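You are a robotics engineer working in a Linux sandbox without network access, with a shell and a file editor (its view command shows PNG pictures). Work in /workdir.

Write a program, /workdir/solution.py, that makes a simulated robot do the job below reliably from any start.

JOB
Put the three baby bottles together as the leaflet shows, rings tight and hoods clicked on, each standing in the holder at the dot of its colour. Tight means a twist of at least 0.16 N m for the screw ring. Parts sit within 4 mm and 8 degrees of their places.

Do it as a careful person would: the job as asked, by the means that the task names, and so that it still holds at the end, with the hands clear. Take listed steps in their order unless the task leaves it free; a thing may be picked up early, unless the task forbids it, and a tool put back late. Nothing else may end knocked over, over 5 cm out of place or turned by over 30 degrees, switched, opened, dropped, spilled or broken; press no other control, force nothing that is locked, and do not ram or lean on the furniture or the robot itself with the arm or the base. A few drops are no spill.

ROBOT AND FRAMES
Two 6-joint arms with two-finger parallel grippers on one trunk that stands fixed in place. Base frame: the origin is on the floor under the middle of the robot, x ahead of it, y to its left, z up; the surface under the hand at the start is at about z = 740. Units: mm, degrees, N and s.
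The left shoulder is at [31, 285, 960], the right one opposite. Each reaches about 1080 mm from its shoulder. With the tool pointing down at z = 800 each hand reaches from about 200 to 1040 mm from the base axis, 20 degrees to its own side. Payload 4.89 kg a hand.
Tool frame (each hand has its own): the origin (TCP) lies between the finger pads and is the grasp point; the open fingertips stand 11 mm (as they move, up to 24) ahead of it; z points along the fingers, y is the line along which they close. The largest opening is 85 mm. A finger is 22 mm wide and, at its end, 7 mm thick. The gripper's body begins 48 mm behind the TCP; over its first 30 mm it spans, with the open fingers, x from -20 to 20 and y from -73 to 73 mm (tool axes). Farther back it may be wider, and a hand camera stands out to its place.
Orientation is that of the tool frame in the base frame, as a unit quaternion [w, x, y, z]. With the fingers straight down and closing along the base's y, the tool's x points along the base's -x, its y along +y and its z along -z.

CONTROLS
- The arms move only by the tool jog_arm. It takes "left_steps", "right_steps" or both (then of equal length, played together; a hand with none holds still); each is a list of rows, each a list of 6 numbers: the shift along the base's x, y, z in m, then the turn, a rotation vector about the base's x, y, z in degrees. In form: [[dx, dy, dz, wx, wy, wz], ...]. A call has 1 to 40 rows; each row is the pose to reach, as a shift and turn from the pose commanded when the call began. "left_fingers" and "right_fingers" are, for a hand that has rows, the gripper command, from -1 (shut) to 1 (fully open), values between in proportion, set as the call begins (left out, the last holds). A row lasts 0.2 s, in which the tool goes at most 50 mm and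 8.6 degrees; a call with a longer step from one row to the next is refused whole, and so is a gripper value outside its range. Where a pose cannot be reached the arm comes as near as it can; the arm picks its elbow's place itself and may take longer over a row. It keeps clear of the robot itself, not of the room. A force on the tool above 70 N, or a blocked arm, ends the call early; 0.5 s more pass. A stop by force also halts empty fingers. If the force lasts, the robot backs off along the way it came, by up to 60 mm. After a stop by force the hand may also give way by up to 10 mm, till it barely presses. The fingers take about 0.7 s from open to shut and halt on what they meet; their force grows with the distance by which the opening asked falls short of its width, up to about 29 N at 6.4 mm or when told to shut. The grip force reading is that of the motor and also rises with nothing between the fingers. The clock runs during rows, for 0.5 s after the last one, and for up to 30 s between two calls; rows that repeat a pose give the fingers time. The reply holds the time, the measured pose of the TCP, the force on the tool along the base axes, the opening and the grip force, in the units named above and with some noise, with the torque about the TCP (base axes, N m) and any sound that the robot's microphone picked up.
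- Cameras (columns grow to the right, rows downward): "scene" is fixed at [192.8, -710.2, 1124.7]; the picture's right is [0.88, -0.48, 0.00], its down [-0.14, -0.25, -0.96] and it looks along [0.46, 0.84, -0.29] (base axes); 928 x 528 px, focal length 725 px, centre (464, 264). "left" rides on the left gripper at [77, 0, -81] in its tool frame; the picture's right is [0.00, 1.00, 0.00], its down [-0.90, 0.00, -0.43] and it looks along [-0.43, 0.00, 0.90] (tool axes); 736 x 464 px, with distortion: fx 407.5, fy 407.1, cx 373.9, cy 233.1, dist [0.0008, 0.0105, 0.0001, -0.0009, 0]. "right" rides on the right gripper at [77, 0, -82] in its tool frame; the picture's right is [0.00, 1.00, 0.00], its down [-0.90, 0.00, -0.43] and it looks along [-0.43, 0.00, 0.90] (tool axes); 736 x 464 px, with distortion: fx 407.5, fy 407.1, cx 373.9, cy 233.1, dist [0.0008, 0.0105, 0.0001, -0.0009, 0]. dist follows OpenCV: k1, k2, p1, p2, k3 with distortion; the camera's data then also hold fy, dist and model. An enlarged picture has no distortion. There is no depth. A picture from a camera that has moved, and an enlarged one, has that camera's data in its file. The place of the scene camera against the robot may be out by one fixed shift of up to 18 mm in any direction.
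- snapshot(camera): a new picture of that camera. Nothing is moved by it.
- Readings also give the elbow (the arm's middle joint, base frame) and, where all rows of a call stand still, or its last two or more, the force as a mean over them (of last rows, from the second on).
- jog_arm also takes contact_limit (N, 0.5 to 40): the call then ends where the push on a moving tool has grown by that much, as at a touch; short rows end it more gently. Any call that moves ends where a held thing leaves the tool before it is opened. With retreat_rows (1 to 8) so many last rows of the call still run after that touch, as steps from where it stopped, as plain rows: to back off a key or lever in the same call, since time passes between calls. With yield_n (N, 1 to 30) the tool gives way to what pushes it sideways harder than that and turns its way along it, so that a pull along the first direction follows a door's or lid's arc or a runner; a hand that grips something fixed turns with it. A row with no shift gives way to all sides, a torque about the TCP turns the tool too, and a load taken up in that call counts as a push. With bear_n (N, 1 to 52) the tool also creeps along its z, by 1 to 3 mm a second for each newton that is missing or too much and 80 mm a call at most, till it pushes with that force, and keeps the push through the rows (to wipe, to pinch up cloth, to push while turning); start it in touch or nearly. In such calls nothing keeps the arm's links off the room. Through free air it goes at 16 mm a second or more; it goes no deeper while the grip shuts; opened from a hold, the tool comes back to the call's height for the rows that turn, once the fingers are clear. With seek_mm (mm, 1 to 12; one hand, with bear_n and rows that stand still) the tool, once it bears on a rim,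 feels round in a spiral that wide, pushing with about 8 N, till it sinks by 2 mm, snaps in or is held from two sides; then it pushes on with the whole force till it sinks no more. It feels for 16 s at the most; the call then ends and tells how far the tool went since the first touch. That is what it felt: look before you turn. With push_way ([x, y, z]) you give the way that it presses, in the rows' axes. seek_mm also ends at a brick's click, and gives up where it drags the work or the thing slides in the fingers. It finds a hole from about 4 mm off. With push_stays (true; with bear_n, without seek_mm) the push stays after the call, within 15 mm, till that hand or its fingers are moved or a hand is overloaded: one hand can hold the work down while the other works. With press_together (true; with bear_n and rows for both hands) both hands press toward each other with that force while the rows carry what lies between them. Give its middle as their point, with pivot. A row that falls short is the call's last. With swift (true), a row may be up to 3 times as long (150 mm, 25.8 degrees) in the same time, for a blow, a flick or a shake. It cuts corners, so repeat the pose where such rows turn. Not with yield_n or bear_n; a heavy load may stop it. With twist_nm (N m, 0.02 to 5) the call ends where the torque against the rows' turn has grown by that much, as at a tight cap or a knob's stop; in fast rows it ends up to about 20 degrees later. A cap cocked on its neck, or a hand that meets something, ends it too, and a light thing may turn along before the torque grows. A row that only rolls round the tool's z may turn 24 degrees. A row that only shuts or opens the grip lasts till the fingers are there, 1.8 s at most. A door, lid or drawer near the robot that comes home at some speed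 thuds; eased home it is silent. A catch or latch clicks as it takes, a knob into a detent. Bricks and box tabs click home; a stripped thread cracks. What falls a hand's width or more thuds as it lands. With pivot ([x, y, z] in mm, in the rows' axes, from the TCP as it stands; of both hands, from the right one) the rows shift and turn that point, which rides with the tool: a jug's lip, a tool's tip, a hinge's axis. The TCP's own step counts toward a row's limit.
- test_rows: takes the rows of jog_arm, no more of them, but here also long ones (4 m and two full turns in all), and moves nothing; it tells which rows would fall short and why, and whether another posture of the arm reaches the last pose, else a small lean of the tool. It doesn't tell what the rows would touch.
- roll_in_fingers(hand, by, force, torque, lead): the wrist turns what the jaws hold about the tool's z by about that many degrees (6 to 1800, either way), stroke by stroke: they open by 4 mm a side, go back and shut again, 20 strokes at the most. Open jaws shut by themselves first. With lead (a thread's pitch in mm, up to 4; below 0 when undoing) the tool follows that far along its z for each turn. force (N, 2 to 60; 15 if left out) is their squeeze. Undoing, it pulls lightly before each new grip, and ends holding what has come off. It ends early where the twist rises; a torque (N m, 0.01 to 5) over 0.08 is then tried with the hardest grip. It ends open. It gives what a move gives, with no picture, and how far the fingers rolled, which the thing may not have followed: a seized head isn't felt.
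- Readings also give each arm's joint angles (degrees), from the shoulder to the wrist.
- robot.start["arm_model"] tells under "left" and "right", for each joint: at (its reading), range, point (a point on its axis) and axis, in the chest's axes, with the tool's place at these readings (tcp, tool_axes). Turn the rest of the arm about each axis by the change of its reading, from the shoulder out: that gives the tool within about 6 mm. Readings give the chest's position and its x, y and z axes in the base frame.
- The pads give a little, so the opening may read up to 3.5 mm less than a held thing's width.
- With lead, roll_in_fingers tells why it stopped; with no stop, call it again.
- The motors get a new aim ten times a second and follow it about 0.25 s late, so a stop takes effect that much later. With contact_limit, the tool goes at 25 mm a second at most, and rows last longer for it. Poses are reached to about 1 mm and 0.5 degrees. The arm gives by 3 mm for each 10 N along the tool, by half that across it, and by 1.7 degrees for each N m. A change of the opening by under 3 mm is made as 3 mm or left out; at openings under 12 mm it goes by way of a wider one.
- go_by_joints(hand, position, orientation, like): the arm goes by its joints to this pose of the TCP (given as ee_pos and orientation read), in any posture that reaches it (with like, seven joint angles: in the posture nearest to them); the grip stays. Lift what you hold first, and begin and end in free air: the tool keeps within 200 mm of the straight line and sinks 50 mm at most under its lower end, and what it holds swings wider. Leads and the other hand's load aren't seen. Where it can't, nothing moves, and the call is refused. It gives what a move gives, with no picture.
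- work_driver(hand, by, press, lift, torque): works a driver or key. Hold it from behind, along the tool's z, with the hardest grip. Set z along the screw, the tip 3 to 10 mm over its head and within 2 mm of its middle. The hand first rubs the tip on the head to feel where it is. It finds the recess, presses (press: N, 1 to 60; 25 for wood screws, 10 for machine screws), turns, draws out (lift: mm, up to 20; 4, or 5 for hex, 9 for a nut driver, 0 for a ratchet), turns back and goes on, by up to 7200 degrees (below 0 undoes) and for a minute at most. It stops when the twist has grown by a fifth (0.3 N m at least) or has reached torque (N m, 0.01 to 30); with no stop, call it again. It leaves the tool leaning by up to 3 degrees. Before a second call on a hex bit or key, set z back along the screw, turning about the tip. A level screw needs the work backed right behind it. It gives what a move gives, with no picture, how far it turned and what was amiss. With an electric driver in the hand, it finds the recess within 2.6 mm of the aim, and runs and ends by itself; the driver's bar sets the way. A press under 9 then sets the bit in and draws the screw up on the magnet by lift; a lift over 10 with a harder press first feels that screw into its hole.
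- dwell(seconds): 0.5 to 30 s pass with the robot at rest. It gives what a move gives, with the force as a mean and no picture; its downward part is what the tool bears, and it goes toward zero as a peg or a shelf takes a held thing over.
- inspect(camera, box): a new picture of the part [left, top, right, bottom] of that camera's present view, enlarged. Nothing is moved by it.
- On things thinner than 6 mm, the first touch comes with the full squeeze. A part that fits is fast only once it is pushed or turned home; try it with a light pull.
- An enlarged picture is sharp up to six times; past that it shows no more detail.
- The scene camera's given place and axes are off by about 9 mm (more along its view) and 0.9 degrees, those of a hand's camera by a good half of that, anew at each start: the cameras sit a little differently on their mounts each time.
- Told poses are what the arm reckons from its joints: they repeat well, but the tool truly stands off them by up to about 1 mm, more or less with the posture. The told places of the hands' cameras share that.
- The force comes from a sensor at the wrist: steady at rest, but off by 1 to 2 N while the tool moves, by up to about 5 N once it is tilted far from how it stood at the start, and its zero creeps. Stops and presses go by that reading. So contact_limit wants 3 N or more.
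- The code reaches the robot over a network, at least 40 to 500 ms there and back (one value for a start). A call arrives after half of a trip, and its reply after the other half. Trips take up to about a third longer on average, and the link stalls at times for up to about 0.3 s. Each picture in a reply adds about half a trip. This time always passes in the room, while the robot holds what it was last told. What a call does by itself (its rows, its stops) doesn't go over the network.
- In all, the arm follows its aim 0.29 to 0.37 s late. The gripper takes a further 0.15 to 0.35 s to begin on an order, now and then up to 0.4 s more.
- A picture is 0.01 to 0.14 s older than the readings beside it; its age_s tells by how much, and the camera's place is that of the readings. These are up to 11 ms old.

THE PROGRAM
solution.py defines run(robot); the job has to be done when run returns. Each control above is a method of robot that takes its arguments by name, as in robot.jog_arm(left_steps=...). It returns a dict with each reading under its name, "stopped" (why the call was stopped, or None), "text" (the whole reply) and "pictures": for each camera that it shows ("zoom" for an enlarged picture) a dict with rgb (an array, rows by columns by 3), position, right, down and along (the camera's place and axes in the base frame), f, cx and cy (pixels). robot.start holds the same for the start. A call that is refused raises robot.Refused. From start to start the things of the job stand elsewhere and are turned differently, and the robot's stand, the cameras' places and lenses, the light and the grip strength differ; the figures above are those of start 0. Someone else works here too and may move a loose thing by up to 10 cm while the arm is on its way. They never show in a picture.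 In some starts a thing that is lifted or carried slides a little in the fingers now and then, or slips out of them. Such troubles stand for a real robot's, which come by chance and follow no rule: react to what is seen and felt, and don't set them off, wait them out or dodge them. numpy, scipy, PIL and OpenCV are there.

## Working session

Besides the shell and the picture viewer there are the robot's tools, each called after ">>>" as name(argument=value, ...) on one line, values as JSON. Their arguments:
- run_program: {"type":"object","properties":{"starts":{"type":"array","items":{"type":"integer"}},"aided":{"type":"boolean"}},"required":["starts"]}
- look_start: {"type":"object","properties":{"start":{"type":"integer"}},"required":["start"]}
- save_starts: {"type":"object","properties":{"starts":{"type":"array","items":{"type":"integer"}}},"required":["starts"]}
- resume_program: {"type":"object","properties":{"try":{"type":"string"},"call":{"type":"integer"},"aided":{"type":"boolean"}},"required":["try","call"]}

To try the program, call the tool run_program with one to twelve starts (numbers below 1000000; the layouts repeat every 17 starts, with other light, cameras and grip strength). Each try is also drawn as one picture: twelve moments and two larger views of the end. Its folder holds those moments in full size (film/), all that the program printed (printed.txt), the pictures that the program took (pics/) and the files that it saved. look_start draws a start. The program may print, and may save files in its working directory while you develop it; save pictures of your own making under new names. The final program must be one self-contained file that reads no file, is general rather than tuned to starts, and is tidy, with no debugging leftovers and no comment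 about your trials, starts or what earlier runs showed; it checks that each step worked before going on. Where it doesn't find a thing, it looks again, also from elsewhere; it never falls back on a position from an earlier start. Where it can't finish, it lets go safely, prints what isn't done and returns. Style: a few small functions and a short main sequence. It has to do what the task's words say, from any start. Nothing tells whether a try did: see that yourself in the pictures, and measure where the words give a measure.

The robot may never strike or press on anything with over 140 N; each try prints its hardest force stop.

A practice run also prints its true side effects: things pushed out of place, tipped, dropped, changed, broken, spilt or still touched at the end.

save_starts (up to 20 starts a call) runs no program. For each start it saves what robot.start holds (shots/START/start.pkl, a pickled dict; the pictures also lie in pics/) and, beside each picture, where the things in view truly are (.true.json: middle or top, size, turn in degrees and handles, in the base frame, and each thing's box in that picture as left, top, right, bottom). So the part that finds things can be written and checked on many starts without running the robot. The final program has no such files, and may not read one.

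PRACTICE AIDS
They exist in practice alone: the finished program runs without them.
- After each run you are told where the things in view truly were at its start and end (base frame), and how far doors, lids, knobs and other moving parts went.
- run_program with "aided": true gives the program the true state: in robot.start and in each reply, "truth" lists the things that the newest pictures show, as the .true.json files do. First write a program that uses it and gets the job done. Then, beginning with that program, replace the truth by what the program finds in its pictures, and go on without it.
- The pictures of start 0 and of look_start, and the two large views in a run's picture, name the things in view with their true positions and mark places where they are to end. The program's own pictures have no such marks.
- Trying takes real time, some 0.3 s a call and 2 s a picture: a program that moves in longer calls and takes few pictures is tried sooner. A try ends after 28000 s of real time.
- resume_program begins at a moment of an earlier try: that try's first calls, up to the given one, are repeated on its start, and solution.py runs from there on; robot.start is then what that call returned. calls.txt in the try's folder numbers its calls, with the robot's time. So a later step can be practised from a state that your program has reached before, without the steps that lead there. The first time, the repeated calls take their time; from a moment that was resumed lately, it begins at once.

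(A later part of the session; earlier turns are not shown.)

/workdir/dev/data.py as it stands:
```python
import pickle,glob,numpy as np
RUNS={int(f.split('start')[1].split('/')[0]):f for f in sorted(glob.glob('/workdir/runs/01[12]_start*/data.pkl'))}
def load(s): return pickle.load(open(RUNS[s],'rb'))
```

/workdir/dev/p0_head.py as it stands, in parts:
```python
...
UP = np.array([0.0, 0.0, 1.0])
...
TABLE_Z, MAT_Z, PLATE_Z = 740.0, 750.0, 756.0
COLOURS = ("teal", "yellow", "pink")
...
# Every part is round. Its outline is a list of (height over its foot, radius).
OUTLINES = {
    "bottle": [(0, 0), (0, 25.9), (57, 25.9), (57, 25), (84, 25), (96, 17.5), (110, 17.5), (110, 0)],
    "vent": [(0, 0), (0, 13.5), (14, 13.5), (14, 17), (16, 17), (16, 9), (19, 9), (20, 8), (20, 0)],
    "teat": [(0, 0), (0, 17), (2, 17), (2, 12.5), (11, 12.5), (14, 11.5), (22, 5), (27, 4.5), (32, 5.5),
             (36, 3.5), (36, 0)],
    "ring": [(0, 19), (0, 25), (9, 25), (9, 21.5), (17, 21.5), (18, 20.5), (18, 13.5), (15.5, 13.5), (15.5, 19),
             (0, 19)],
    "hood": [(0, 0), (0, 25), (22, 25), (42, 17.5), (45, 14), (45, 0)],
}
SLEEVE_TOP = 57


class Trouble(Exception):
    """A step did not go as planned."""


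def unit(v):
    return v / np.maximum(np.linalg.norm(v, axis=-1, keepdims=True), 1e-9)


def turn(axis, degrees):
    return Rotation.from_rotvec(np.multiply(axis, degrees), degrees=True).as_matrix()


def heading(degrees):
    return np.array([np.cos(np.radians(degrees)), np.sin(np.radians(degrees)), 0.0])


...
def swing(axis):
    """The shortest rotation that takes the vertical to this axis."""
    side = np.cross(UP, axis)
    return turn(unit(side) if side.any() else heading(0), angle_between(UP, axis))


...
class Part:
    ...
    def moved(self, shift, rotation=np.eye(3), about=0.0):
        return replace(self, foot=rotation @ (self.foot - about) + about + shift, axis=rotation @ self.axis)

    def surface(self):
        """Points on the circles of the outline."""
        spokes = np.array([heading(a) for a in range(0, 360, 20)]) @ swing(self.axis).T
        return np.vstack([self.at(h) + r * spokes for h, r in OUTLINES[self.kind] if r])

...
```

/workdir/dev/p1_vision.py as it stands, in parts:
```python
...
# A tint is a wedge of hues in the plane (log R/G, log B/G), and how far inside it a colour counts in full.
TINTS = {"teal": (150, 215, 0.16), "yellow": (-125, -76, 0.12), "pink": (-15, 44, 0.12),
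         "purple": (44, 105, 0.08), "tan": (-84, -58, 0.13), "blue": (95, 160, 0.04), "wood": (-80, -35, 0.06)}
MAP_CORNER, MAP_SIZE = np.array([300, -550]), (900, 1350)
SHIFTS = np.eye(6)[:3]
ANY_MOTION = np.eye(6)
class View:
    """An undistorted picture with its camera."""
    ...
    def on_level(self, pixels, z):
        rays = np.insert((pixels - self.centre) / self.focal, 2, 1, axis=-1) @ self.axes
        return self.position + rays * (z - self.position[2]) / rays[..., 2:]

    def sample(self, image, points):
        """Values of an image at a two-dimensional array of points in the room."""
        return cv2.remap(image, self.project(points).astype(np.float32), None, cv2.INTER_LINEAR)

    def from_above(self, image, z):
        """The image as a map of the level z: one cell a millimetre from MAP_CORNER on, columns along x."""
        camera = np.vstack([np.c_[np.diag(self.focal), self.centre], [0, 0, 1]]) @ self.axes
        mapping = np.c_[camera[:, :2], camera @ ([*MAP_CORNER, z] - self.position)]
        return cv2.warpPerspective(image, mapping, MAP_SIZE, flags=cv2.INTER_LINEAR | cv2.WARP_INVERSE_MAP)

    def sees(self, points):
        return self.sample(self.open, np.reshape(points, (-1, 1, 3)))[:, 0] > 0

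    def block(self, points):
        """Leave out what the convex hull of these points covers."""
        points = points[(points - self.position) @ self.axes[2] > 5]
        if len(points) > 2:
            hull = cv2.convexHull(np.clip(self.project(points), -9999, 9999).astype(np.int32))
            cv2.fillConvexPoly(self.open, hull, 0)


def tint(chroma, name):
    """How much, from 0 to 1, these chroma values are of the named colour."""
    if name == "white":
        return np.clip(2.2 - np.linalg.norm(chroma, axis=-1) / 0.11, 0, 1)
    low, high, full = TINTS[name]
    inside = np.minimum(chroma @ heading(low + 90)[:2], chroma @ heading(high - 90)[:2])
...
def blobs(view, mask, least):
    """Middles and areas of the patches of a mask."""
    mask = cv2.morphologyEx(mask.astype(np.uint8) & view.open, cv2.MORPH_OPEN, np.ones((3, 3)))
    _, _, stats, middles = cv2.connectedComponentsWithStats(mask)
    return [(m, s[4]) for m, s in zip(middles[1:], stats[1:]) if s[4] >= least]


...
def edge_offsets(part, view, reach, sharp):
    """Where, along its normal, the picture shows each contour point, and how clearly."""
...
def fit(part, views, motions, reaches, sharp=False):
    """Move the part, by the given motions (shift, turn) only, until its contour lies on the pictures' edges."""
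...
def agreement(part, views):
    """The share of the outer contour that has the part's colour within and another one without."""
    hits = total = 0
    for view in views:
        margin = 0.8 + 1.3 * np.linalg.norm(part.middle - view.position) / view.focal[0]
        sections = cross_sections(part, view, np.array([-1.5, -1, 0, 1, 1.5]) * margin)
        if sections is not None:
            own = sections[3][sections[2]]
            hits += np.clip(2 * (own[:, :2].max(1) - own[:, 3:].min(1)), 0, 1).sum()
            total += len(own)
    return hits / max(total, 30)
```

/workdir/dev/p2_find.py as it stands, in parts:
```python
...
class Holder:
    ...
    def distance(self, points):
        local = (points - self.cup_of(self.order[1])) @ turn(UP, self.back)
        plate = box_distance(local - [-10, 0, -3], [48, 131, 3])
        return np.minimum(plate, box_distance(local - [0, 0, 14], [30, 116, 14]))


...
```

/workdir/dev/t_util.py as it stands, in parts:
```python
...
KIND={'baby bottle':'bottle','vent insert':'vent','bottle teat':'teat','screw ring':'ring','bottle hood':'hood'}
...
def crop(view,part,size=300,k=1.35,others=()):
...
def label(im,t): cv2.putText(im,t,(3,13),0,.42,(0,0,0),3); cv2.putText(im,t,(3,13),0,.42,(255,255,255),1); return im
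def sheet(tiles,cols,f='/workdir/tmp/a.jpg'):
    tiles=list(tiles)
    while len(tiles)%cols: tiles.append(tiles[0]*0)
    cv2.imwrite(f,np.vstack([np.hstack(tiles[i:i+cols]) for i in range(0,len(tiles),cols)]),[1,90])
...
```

View /workdir/tmp/a.jpg

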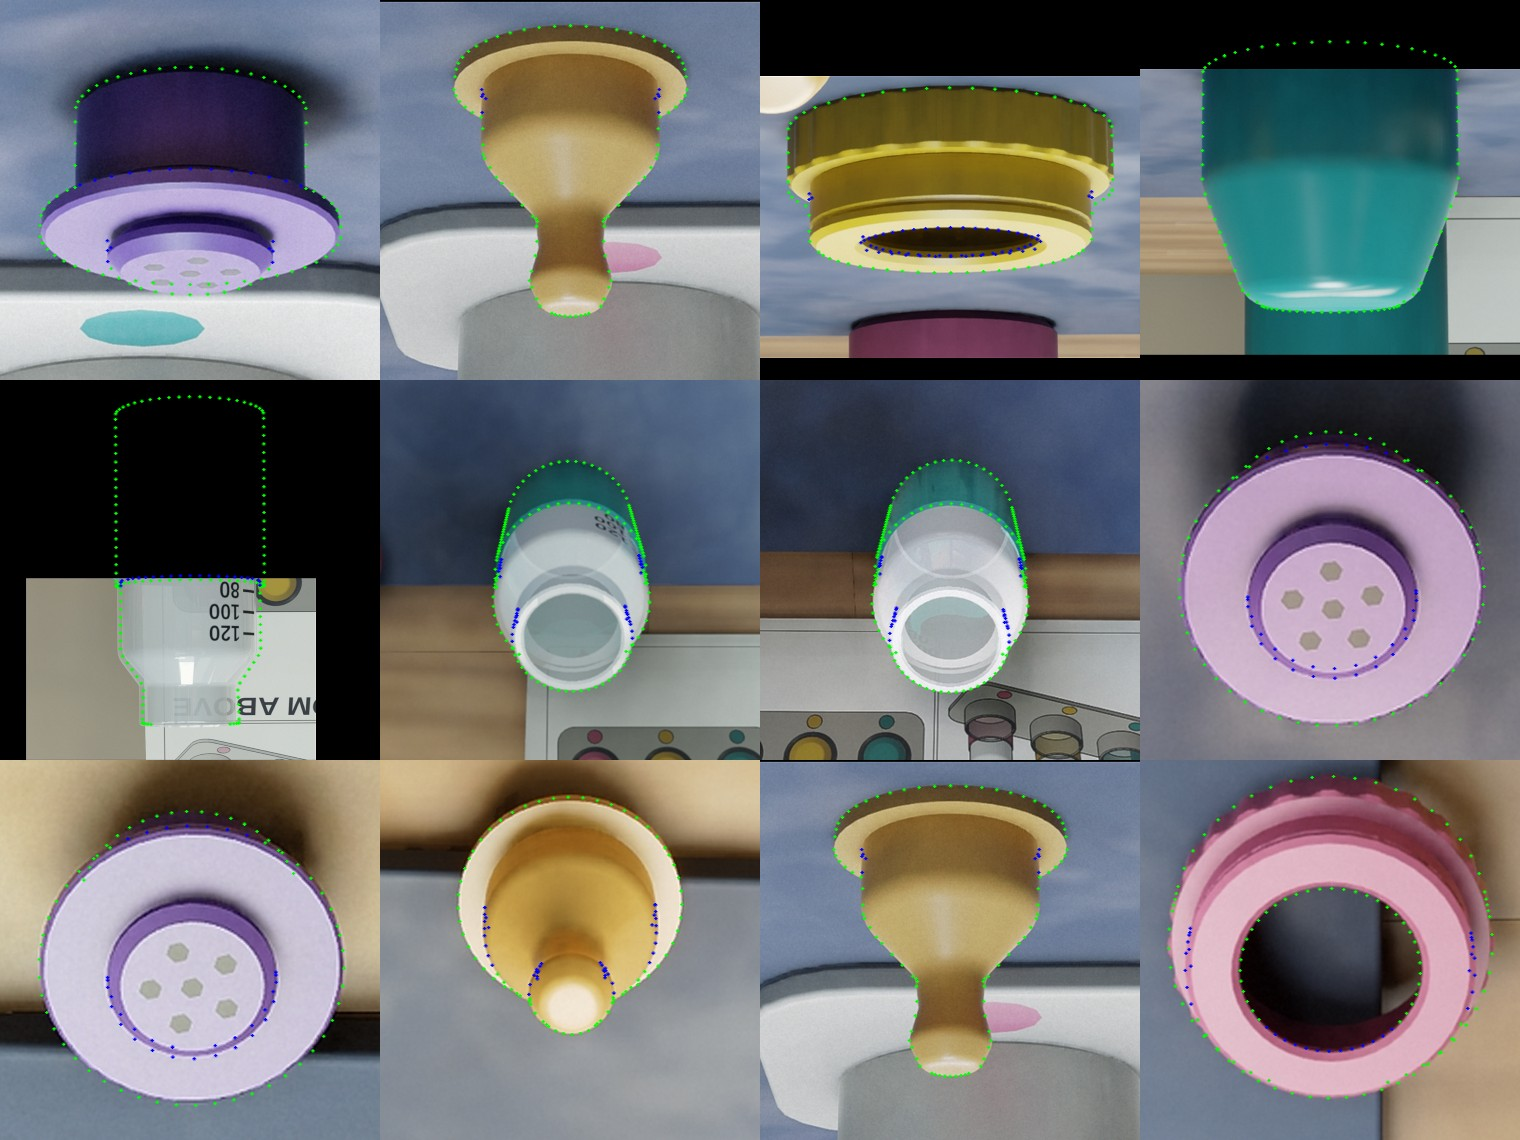

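```bash
cd /workdir; python3 - <<'E'
s=open('dev/p0_head.py').read()
a=s.index('OUTLINES = {'); b=s.index('class Trouble')
s=s[:a]+'''OUTLINES = {
    "bottle": [(0, 0), (0, 26), (60, 26), (60, 24.5), (84, 24.5), (96, 16.5), (110, 16.5), (110, 0)],
    "vent": [(0, 0), (0, 13.3), (14, 13.3), (14, 17), (15.9, 17), (15.9, 9.3), (18.7, 9.3), (20, 8), (20, 0)],
    "teat": [(0, 0), (0, 17), (2.1, 17), (2.1, 12.8), (12.5, 12.6), (15, 11.2), (22.3, 4.9), (27, 4.7),
             (31.6, 5.8), (35, 4.5), (36, 3), (36, 0)],
    "ring": [(0, 19), (0, 24.9), (9.2, 24.9), (9.2, 21.5), (17, 21.5), (18, 20.5), (18, 14.3), (17, 13.4),
             (15.6, 13.4), (15.6, 19), (0, 19)],
    "hood": [(0, 0), (0, 25), (22, 25), (42, 17), (45, 13.4), (45, 0)],
}
SLEEVE_TOP = 60


'''+s[b:]
s+='''

# ---------------------------------------------------------------- the gripper's shape, in the tool's axes

def fingertip(gap):
    """How far the fingertips stand ahead of the TCP at this opening."""
    return np.sqrt(57.15 ** 2 - (gap / 2 - 4.9) ** 2) - 32.4


def finger_sections(gap):
    """Corners of the cross sections of both fingers, from the tip to the palm."""
    tip, inner = fingertip(gap), gap / 2
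    cuts = [(11, inner, inner + 7, tip), (11, inner, inner + 13, tip - 37), (19.5, inner, inner + 32, tip - 50),
            (20, 0, 62 + gap / 8, -66), (20, 0, 62 + gap / 8, -92)]
    finger = np.array([[(x, near, z), (x, far, z), (-x, far, z), (-x, near, z)] for x, near, far, z in cuts])
    return finger, finger * [1, -1, 1]
'''
open('dev/p0_head.py','w').write(s)
s=open('dev/p1_vision.py').read()
s=s.replace('''np.array([-1.5, -1, 0, 1, 1.5]) * margin)''','''np.array([-4 - margin, -margin, 0, margin, 1.5 * margin]))''')
s=s.replace("2 * (own[:, :2].max(1) - own[:, 3:].min(1)), 0, 1).sum()","2 * (own[:, :2] - own[:, 3:].min(1, keepdims=True)), 0, [0.7, 1]).max(1).sum()")
s=s.replace('''            cv2.fillConvexPoly(self.open, hull, 0)
''','''            cv2.fillConvexPoly(self.open, hull, 0)

    def block_fingers(self, gap):
        position, rotation = self.tool
        for finger in finger_sections(gap):
            for piece in np.hstack([finger[:-1], finger[1:]]):
                self.block(position + (piece + np.sign(piece - piece.mean(0))) @ rotation.T)
''')
open('dev/p1_vision.py','w').write(s)
E
cat >> dev/p2_find.py <<'E'


# ---------------------------------------------------------------- finding the loose parts

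AXES = [-UP] + [unit(heading(a) + rise * UP) for rise in (0, 1.2, -1.2) for a in range(0, 360, 45 if rise == 0 else 90)]


def candidates(views, colour):
    """Places on the table near which something of this colour shows."""
    spots = []
    for view in views:
        for pixel, area in blobs(view, tint(view.chroma, colour) > 0.6, 60):
            place = view.on_level(pixel, MAT_Z + 15)
            depth = (place - view.position) @ view.axes[2]
            if depth > 0 and area * (depth / view.focal[0]) ** 2 > 200:
                spots.append(place)
    spots = np.reshape(spots, (-1, 3))
    spots = spots[(abs(spots[:, :2] - MAP_CORNER - np.divide(MAP_SIZE, 2)) < np.divide(MAP_SIZE, 2)).all(1)]
    places = []
    while len(spots):
        near = np.linalg.norm(spots[:, None] - spots, axis=-1) < 18
        group = near[near.sum(1).argmax()]
        places.append(spots[group].mean(0))
        spots = spots[~group]
    return places


def laid(kind, colour, place, axis):
    """A part that rests with this axis so that its coloured bulk is over the place."""
    part = Part(kind, colour, place, axis)
    part = part.moved(-axis * min(part.height, SLEEVE_TOP) / 2)
    return part.moved(UP * (MAT_Z - 3 - part.surface()[:, 2].min()))


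def best_pose(kind, colour, place, views, axes):
    """The best fitting pose of such a part on the table near the place, starting from each of the axes."""
    views = [view for view in views if view.sees(place)[0]]
    tries = [fit(laid(kind, colour, place, axis), views, SHIFTS[:2], (14, 8)) for axis in axes]
    tries = [fit(part, views, ANY_MOTION, (7, 5, 4, 3)) for part in sorted(tries, key=lambda p: -p.score)[:4]]
    tries = [part for part in tries if TABLE_Z - 9 < part.surface()[:, 2].min() < MAT_Z + 40]
    return max(tries, key=lambda p: p.score, default=Part(kind, colour, place))


def find_parts(views, wanted):
    """The poses of as many of the wanted (kind, colour) pairs as the pictures show."""
    wanted, found = list(wanted), []
    places = {colour: candidates(views, colour) for colour in {colour for _, colour in wanted}}
    for axes, least in (([UP], 0.72), ([UP] + AXES, 0.45)):
        fits = [best_pose(kind, colour, place, views, axes) for kind, colour in sorted(set(wanted))
                for place in places[colour] if sum(view.sees(place)[0] for view in views) > 1
                and all(part.distance(place) > 6 for part in found)]
        for part in sorted(fits, key=lambda p: -p.score):
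            apart = all(other.distance(part.surface()).min() > -4 and
                        np.linalg.norm(other.middle - part.middle) > 15 for other in found)
            if part.score > least and apart and (part.kind, part.colour) in wanted:
                wanted.remove((part.kind, part.colour))
                found.append(part)
    return found
E
cat > dev/t_survey.py <<'E'
exec(open('/workdir/dev/t_util.py').read())
import pickle
cal=pickle.load(open('/workdir/tmp/cal.pkl','rb'))
ALL=[(k,c) for k in('bottle','ring','hood') for c in COLOURS]+[('vent','purple'),('teat','tan')]*3
res={}
for s in (list(map(int,sys.argv[1:])) or data.RUNS):
    d=data.load(s)
    V=[View(l['pic'],l['pose'],*cal[s,l['hand']]) for l in d['log'] if l['tag']=='survey']
    for v in V: v.block_fingers(85)
    t0=time.time(); F=find_parts(V,ALL); res[s]=F
    o=f'{s}: {len(F)} found in {time.time()-t0:.1f}s;'; used=set(); sc=[];er=[]
    for t in d['truth']:
        if t['name'] not in KIND: continue
        c=[p for p in F if p.kind==KIND[t['name']] and np.linalg.norm(p.middle-t['centre'])<15]
        if not c: o+=f" MISS {t['name']} {t['centre']} {t['tilt']};"; continue
        p=c[0]; used.add(id(p)); e=np.linalg.norm(p.middle-t['centre']); er.append(e); sc.append(p.score)
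        if e>3 or abs(p.tilt-t['tilt'])>8 or p.score<.6: o+=f" {p} e{e:.1f} t{p.tilt:.0f}/{t['tilt']} s{p.score:.2f};"
    for p in F:
        if id(p) not in used: o+=f" FALSE {p} {p.middle} {p.tilt:.0f} s{p.score:.2f};"
    print(o,'med err %.1f score %.2f'%(np.median(er),np.median(sc)),flush=True)
E
python3 dev/t_survey.py
```

```text
0: 15 found in 14.1s; teal bottle e3.1 t1/0 s0.74; vent e3.7 t18/0 s0.99; teat e8.6 t8/32 s0.93; yellow bottle e3.1 t91/90 s0.91; vent e2.0 t19/29 s1.00; med err 2.1 score 0.96
13: 15 found in 18.9s; teal bottle e2.3 t1/0 s0.59; vent e0.9 t13/0 s0.99; teat e4.8 t6/20 s0.74; yellow bottle e8.0 t95/90 s0.79; vent e4.7 t13/0 s0.98; vent e0.9 t9/0 s1.00; teat e4.2 t13/0 s0.78; med err 2.3 score 0.90
5: 15 found in 13.1s; teal bottle e3.3 t0/0 s0.73; vent e1.6 t10/0 s1.00; yellow bottle e5.1 t92/90 s0.67; vent e2.8 t18/33 s1.00; teat e3.8 t10/0 s0.81; vent e1.1 t9/0 s1.00; yellow hood e1.4 t11/0 s0.91; med err 2.2 score 0.94
6: 15 found in 34.8s; teal bottle e2.4 t0/0 s0.56; teat e4.2 t14/0 s0.74; vent e0.3 t17/0 s1.00; vent e4.1 t7/0 s0.94; yellow hood e0.1 t11/0 s0.90; med err 1.9 score 0.90
19: 15 found in 16.8s; vent e3.0 t14/34 s0.98; teat e11.0 t8/27 s0.95; vent e1.8 t9/0 s0.99; teat e7.1 t6/24 s0.98; yellow ring e3.0 t54/0 s0.61; med err 2.5 score 0.95
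20: 15 found in 11.8s; vent e1.4 t9/0 s0.99; yellow hood e1.3 t9/0 s0.93; med err 2.0 score 0.98
24: 15 found in 24.7s; teat e4.2 t20/0 s0.77; yellow bottle e3.1 t3/0 s0.78; teat e4.0 t15/0 s0.78; yellow ring e3.0 t39/0 s0.72; yellow hood e1.7 t10/0 s0.95; med err 1.9 score 0.95
26: 15 found in 35.7s; teal bottle e3.1 t0/0 s0.70; teat e3.5 t12/0 s0.79; vent e2.7 t12/28 s0.98; teat e4.0 t14/0 s0.79; vent e4.7 t90/74 s0.65; yellow ring e4.8 t150/0 s0.65; med err 2.5 score 0.88
28: 15 found in 11.2s; vent e0.9 t17/32 s1.00; teat e4.3 t30/0 s0.72; teat e7.0 t11/0 s0.76; yellow hood e1.9 t13/0 s0.93; med err 1.7 score 0.93
29: 15 found in 45.8s; teat e6.5 t34/0 s0.72; pink bottle e4.8 t89/90 s0.98; teat e4.9 t19/0 s0.65; yellow hood e0.5 t10/0 s0.92; med err 1.5 score 0.94
```

```bash
cd /workdir; python3 - <<'E'
s=open('dev/p1_vision.py').read()
s=s.replace('"yellow": (-125, -76, 0.12)','"yellow": (-125, -71, 0.1)')
open('dev/p1_vision.py','w').write(s)
s=open('dev/p2_find.py').read()
s=s.replace('''        spots = spots[~group]
    return places
''','''        spots = spots[~group]
    return [place for place in places if shown(views, place, colour)]


def shown(views, place, colour):
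    """Whether at least two pictures, and most of those that see the place, have the colour close to it."""
    around = place + np.array([[heading(a) * r for a in range(0, 360, 30)] for r in (5, 12, 19)])
    votes = [(tint(v.sample(v.chroma, around), colour) > 0.5).mean() > 0.1 for v in views if v.sees(place)[0]]
    return sum(votes) >= max(2, 0.6 * len(votes))
''')
s=s.replace('''for place in places[colour] if sum(view.sees(place)[0] for view in views) > 1
                and all(''','''for place in places[colour] if all(''')
s=s.replace('''                found.append(part)
''','''                found.append(fit(part, views, ANY_MOTION, (4, 3, 3, 2, 2), sharp=True))
''')
open('dev/p2_find.py','w').write(s)
s=open('dev/t_survey.py').read()
s+="pickle.dump({s:[vars(p) for p in F] for s,F in res.items()},open('/workdir/tmp/found.pkl','wb'))\n"
open('dev/t_survey.py','w').write(s)
E
python3 dev/t_survey.py
```

```text
0: 15 found in 9.3s; teal bottle e3.3 t2/0 s0.76; vent e5.7 t24/0 s0.97; teat e11.6 t10/32 s0.89; vent e2.4 t16/29 s1.00; med err 2.0 score 0.98
13: 15 found in 13.8s; teal bottle e2.6 t1/0 s0.59; teat e6.2 t8/20 s0.80; teat e3.4 t19/0 s0.73; med err 2.1 score 0.96
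5: 15 found in 9.0s; teal bottle e3.5 t3/0 s0.75; vent e1.7 t15/0 s0.99; yellow bottle e3.0 t91/90 s0.69; vent e3.6 t14/33 s0.99; pink bottle e3.1 t1/0 s0.90; vent e0.4 t20/0 s1.00; pink hood e3.1 t3/0 s1.00; med err 2.0 score 0.98
6: 15 found in 11.2s; teal bottle e2.7 t1/0 s0.58; vent e0.7 t24/0 s0.97; vent e3.8 t11/0 s0.98; med err 2.2 score 0.97
19: 15 found in 10.0s; vent e3.1 t15/34 s0.98; teat e11.8 t8/27 s0.93; pink bottle e3.5 t2/0 s0.83; vent e1.4 t11/0 s0.99; teat e13.8 t13/24 s0.92; med err 2.1 score 0.93
20: 15 found in 9.4s; teal bottle e4.1 t3/0 s0.83; pink bottle e3.3 t2/0 s0.89; vent e0.5 t18/0 s0.98; med err 2.0 score 0.99
24: 15 found in 9.7s; teat e3.5 t18/0 s0.76; vent e2.3 t14/0 s1.00; teat e4.1 t19/0 s0.77; med err 1.6 score 0.95
26: 15 found in 12.0s; teal bottle e3.7 t3/0 s0.69; vent e3.2 t14/28 s0.98; teat e3.4 t17/0 s0.77; pink bottle e3.5 t2/0 s0.84; vent e5.3 t89/74 s0.66; yellow ring e1.2 t16/0 s0.88; med err 2.3 score 0.90
28: 15 found in 9.9s; vent e0.6 t10/0 s1.00; vent e2.4 t7/32 s0.99; teat e4.6 t28/0 s0.80; med err 1.7 score 0.98
29: 15 found in 21.2s; teat e7.3 t35/0 s0.75; pink bottle e5.3 t91/90 s0.99; teat e4.8 t17/0 s0.70; med err 1.6 score 0.97
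```

```bash
cd /workdir; cat >> dev/p2_find.py <<'E'


def snugness(part, views):
    """The share of the contour that lies right on a clear edge."""
    _, _, offsets, clarity = (np.concatenate(x) for x in zip(*(edge_offsets(part, v, 1.5, True) for v in views)))
    return (clarity * np.exp(-(offsets / 0.5) ** 2)).sum() / max(len(offsets), 40)


def closest_fit(starts, views, motions=ANY_MOTION):
    """Of the fits from several starting poses to close-up pictures, the one that lies best on the edges."""
    tries = [fit(fit(part, views, motions, (6, 4, 3)), views, motions, (3, 2, 2, 1.5), sharp=True) for part in starts]
    best = max(tries, key=lambda part: snugness(part, views) + 0.3 * part.score)
    return fit(best, views, motions, (1.5, 1, 1, 1), sharp=True)


def study(part, views):
    """The exact pose of a part that is roughly known."""
    part = fit(part, views, SHIFTS[:2], (12, 8))
    widest = part.at(np.mean([h for h, r in OUTLINES[part.kind] if r == part.radius]))
    tips = [turn(swing(part.axis) @ heading(a), 25) for a in range(0, 360, 60)]
    starts = [part] + [part.moved(0, tip, widest) for tip in tips]
    if part.kind in ("ring", "vent", "hood") and part.tilt > 45:
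        starts += [start.moved(0, turn(swing(start.axis)[:, 0], 180), start.middle) for start in starts]
    return closest_fit(starts, views)
E
cat > dev/t_study.py <<'E'
exec(open('/workdir/dev/t_util.py').read())
import pickle
cal=pickle.load(open('/workdir/tmp/cal.pkl','rb')); found=pickle.load(open('/workdir/tmp/found.pkl','rb'))
T=[];E=[]
for s in data.RUNS:
    d=data.load(s); F=[Part(**x) for x in found[s]]
    for t in d['truth']:
        L=[l for l in d['log'] if l['tag']==t]
        if not L or (s,L[0]['hand']) in((20,'left'),(28,'right')): continue
        V=[View(l['pic'],l['pose'],*cal[s,l['hand']]) for l in L]
        for v in V: v.block_fingers(85)
        p0=min((p for p in F if p.kind==KIND[t['name']]),key=lambda p:np.linalg.norm(p.middle-t['centre']))
        t0=time.time(); p=study(p0,V); e=p.middle-t['centre']; sn=snugness(p,V)
        E.append((p.kind,len(V),np.linalg.norm(e),abs(p.tilt-t['tilt']),sn,p.score,time.time()-t0))
        if np.linalg.norm(e)>2.2 or abs(p.tilt-t['tilt'])>4:
            print(s,p,len(V),e,'tilt %.0f/%d'%(p.tilt,t['tilt']),'snug %.2f score %.2f'%(sn,p.score))
            T+=[label(crop(v,p,250),f'{s} {p.tilt:.0f}/{t["tilt"]}') for v in V]
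for k in OUTLINES:
    for n in(1,2):
        a=np.array([e[2:] for e in E if e[:2]==(k,n)])
        if len(a): print(k,n,len(a),'median',np.median(a,0),'max',a.max(0)[:2],'min',a.min(0)[2:4])
sheet(T[:24],6)
E
python3 dev/t_study.py
```

```text
0 teal bottle 2 [ 0.36 -0.04  2.59] tilt 0/0 snug 0.55 score 0.83
0 vent 1 [ 1.84 -0.52 -1.91] tilt 4/0 snug 0.56 score 1.00
0 teat 2 [ 3.63 -3.99  5.14] tilt 19/32 snug 0.32 score 0.88
13 teat 2 [ 2.07 -4.35  3.8 ] tilt 16/20 snug 0.37 score 0.88
13 vent 1 [-0.48  0.81  2.98] tilt 2/0 snug 0.79 score 1.00
13 teat 1 [ 10.71  -6.29 -36.69] tilt 34/0 snug 0.28 score 0.86
13 vent 1 [-0.68  0.61  2.93] tilt 2/0 snug 0.80 score 1.00
6 vent 2 [-0.55  0.47 -0.16] tilt 78/74 snug 0.53 score 0.76
19 teal bottle 2 [0.42 1.06 3.16] tilt 0/0 snug 0.48 score 0.71
19 vent 1 [-1.43  0.62  1.89] tilt 0/0 snug 0.81 score 0.99
19 teat 2 [-2.39  1.96  6.18] tilt 24/24 snug 0.33 score 0.83
19 yellow hood 1 [ 0.86  0.64 -2.33] tilt 2/0 snug 0.84 score 0.96
20 teat 1 [ 15.71   7.05 -42.94] tilt 34/0 snug 0.37 score 0.90
24 vent 1 [ 2.36  0.24 -1.7 ] tilt 0/0 snug 0.77 score 0.96
24 teat 1 [  3.01   0.52 -32.86] tilt 39/0 snug 0.28 score 0.88
26 pink bottle 2 [0.57 0.73 2.01] tilt 0/0 snug 0.50 score 0.91
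29 teat 1 [ -0.78  -1.63 -20.92] tilt 37/0 snug 0.29 score 0.77
bottle 2 12 median [1.96 0.53 0.52 0.87 0.69] max [3.36 2.82] min [0.39 0.67]
vent 1 10 median [2.05 1.62 0.79 1.   0.21] max [3.13 3.6 ] min [0.56 0.94]
vent 2 8 median [0.96 1.04 0.6  0.98 0.46] max [1.43 4.2 ] min [0.53 0.76]
teat 1 4 median [35.87 35.45  0.29  0.87  0.25] max [46.26 39.33] min [0.28 0.77]
teat 2 9 median [1.52 0.06 0.54 0.9  0.51] max [ 7.45 13.1 ] min [0.32 0.74]
ring 1 11 median [1.14 1.45 0.73 0.93 0.31] max [2.09 2.52] min [0.64 0.84]
ring 2 2 median [1.   0.35 0.67 0.94 0.62] max [1.28 0.68] min [0.65 0.94]
hood 1 8 median [1.28 0.88 0.95 1.   0.19] max [2.57 1.6 ] min [0.84 0.96]
```

View /workdir/tmp/a.jpg

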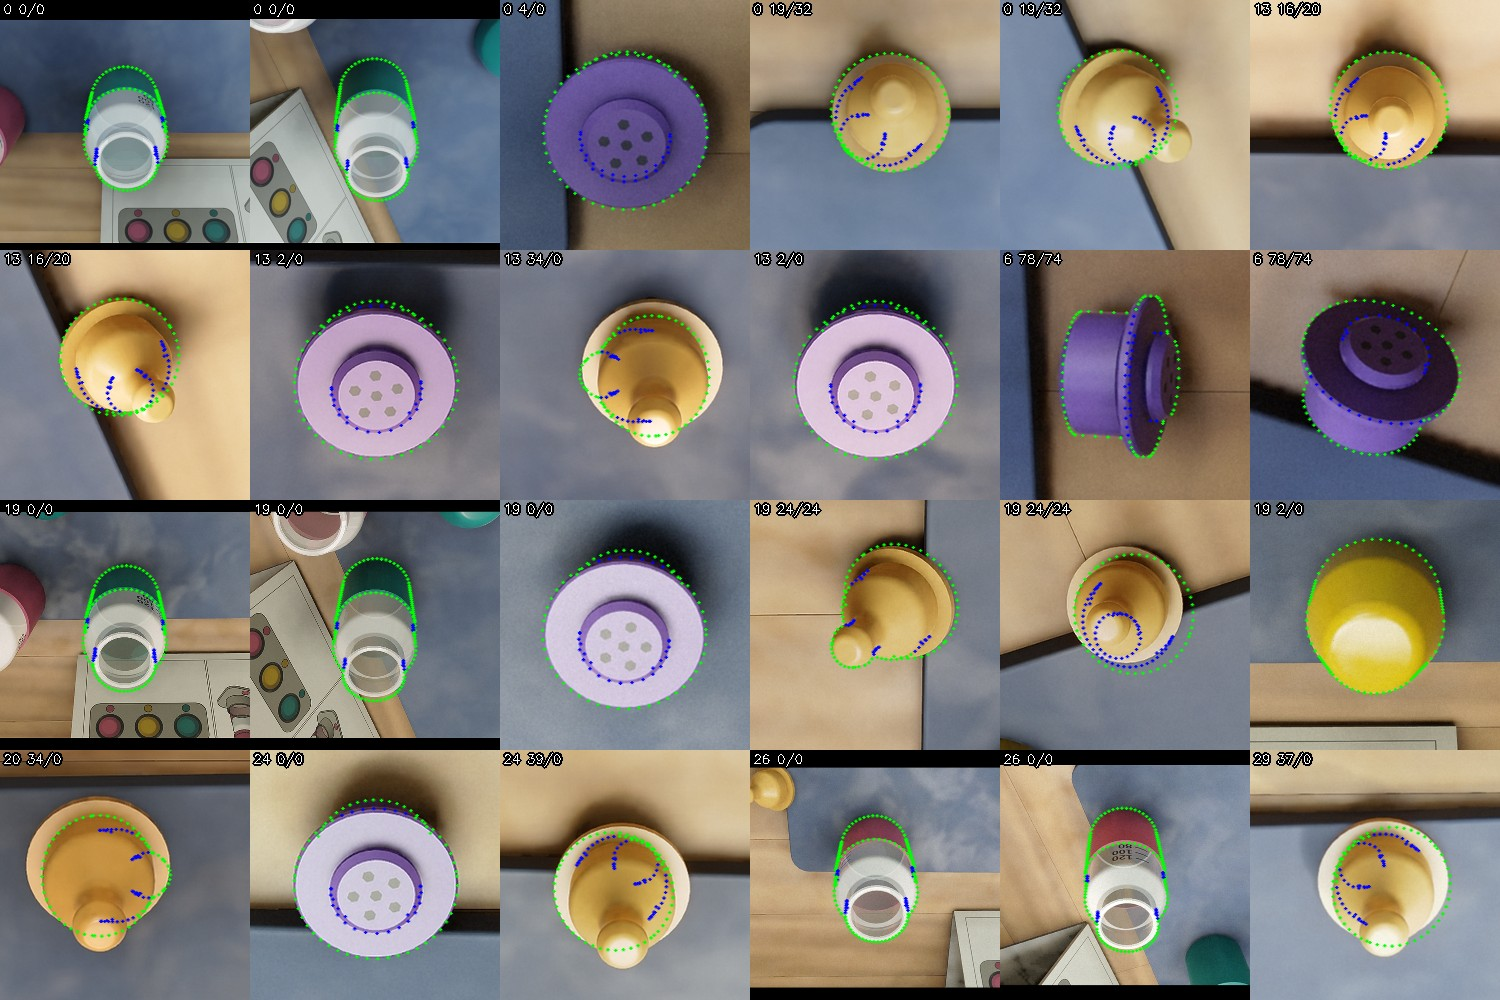

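```bash
cd /workdir; python3 - <<'E'
s=open('dev/p2_find.py').read()
a=s.index('def closest_fit')
s=s[:a]+'''def cone(axis, leans):
    """Directions round an axis, about 15 degrees apart, at each of these angles to it."""
    return [swing(axis) @ turn(heading(a), lean) @ UP
            for lean in leans for a in np.linspace(0, 360, max(1, int(lean / 2.6)), endpoint=False)]


def snuggest(parts, views, count):
    return sorted(parts, key=lambda part: -snugness(part, views) - 0.3 * part.score)[:count]


def study(part, views):
    """The exact pose, from close-up pictures, of a part that is roughly known."""
    part = fit(part, views, SHIFTS[:2], (12, 8))
    axes = cone(UP if part.tilt < 40 else part.axis, (0, 15, 30) if part.kind == "teat" else (0, 18)) + [part.axis]
    if part.kind in ("ring", "vent", "hood"):
        axes += [-UP] if part.tilt < 40 else [-axis for axis in axes]
    bulk = min(part.height / 2, 10) if part.kind == "teat" else part.height / 2
    tries = [replace(part, foot=part.at(bulk) - bulk * axis, axis=axis) for axis in axes]
    tries = [fit(fit(p, views, SHIFTS, (6, 4)), views, SHIFTS, (3, 2), sharp=True) for p in tries]
    tries = [fit(p, views, ANY_MOTION, (3, 2, 2, 1.5), sharp=True) for p in snuggest(tries, views, 5)]
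    return fit(snuggest(tries, views, 1)[0], views, ANY_MOTION, (1.5, 1, 1, 1), sharp=True)
'''
open('dev/p2_find.py','w').write(s)
E
sed -i 's/if not L or/if len(L)<2 or/' dev/t_study.py; python3 dev/t_study.py
```

```text
0 teal bottle 2 [ 0.36 -0.05  2.6 ] tilt 0/0 snug 0.54 score 0.83
6 vent 2 [-0.55  0.48 -0.16] tilt 78/74 snug 0.53 score 0.76
19 teal bottle 2 [0.42 1.06 3.17] tilt 0/0 snug 0.48 score 0.71
26 pink bottle 2 [0.57 0.73 2.01] tilt 0/0 snug 0.50 score 0.91
bottle 2 12 median [1.96 0.53 0.52 0.87 0.71] max [3.37 2.83] min [0.39 0.67]
vent 2 8 median [0.95 1.03 0.6  0.98 0.51] max [1.4  4.18] min [0.53 0.76]
teat 2 9 median [1.13 0.07 0.56 0.93 0.88] max [1.61 0.97] min [0.53 0.74]
ring 2 2 median [1.   0.33 0.67 0.94 0.57] max [1.28 0.65] min [0.65 0.94]
```

```bash
cd /workdir
cat > tmp/t.py <<'E'
exec(open('/workdir/dev/t_util.py').read())
import pickle
cal=pickle.load(open('/workdir/tmp/cal.pkl','rb'))
T=[]
for s in data.RUNS:
    d=data.load(s)
    V=[View(l['pic'],l['pose'],*cal[s,l['hand']]) for l in d['log'] if l['tag']=='survey']
    for v in V: v.block_fingers(85)
    seen=np.array([v.from_above(v.open,740) for v in V]); n=np.maximum(seen.sum(0),1)
    ch=[v.from_above(v.chroma,740) for v in V]
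    m=lambda c:(np.array([tint(x,c) for x in ch])*seen).sum(0)/n
    im=(np.dstack([m('blue'),m('white'),m('wood')])*255).astype(np.uint8)
    im=cv2.resize(im,None,fx=1/3,fy=1/3,interpolation=cv2.INTER_AREA)
    for x in range(400,1200,100): cv2.line(im,((x-300)//3,0),((x-300)//3,8),(255,255,255))
    T.append(label(im,str(s)))
sheet(T,5)
E
python3 tmp/t.py
```

```text
(no output)
```

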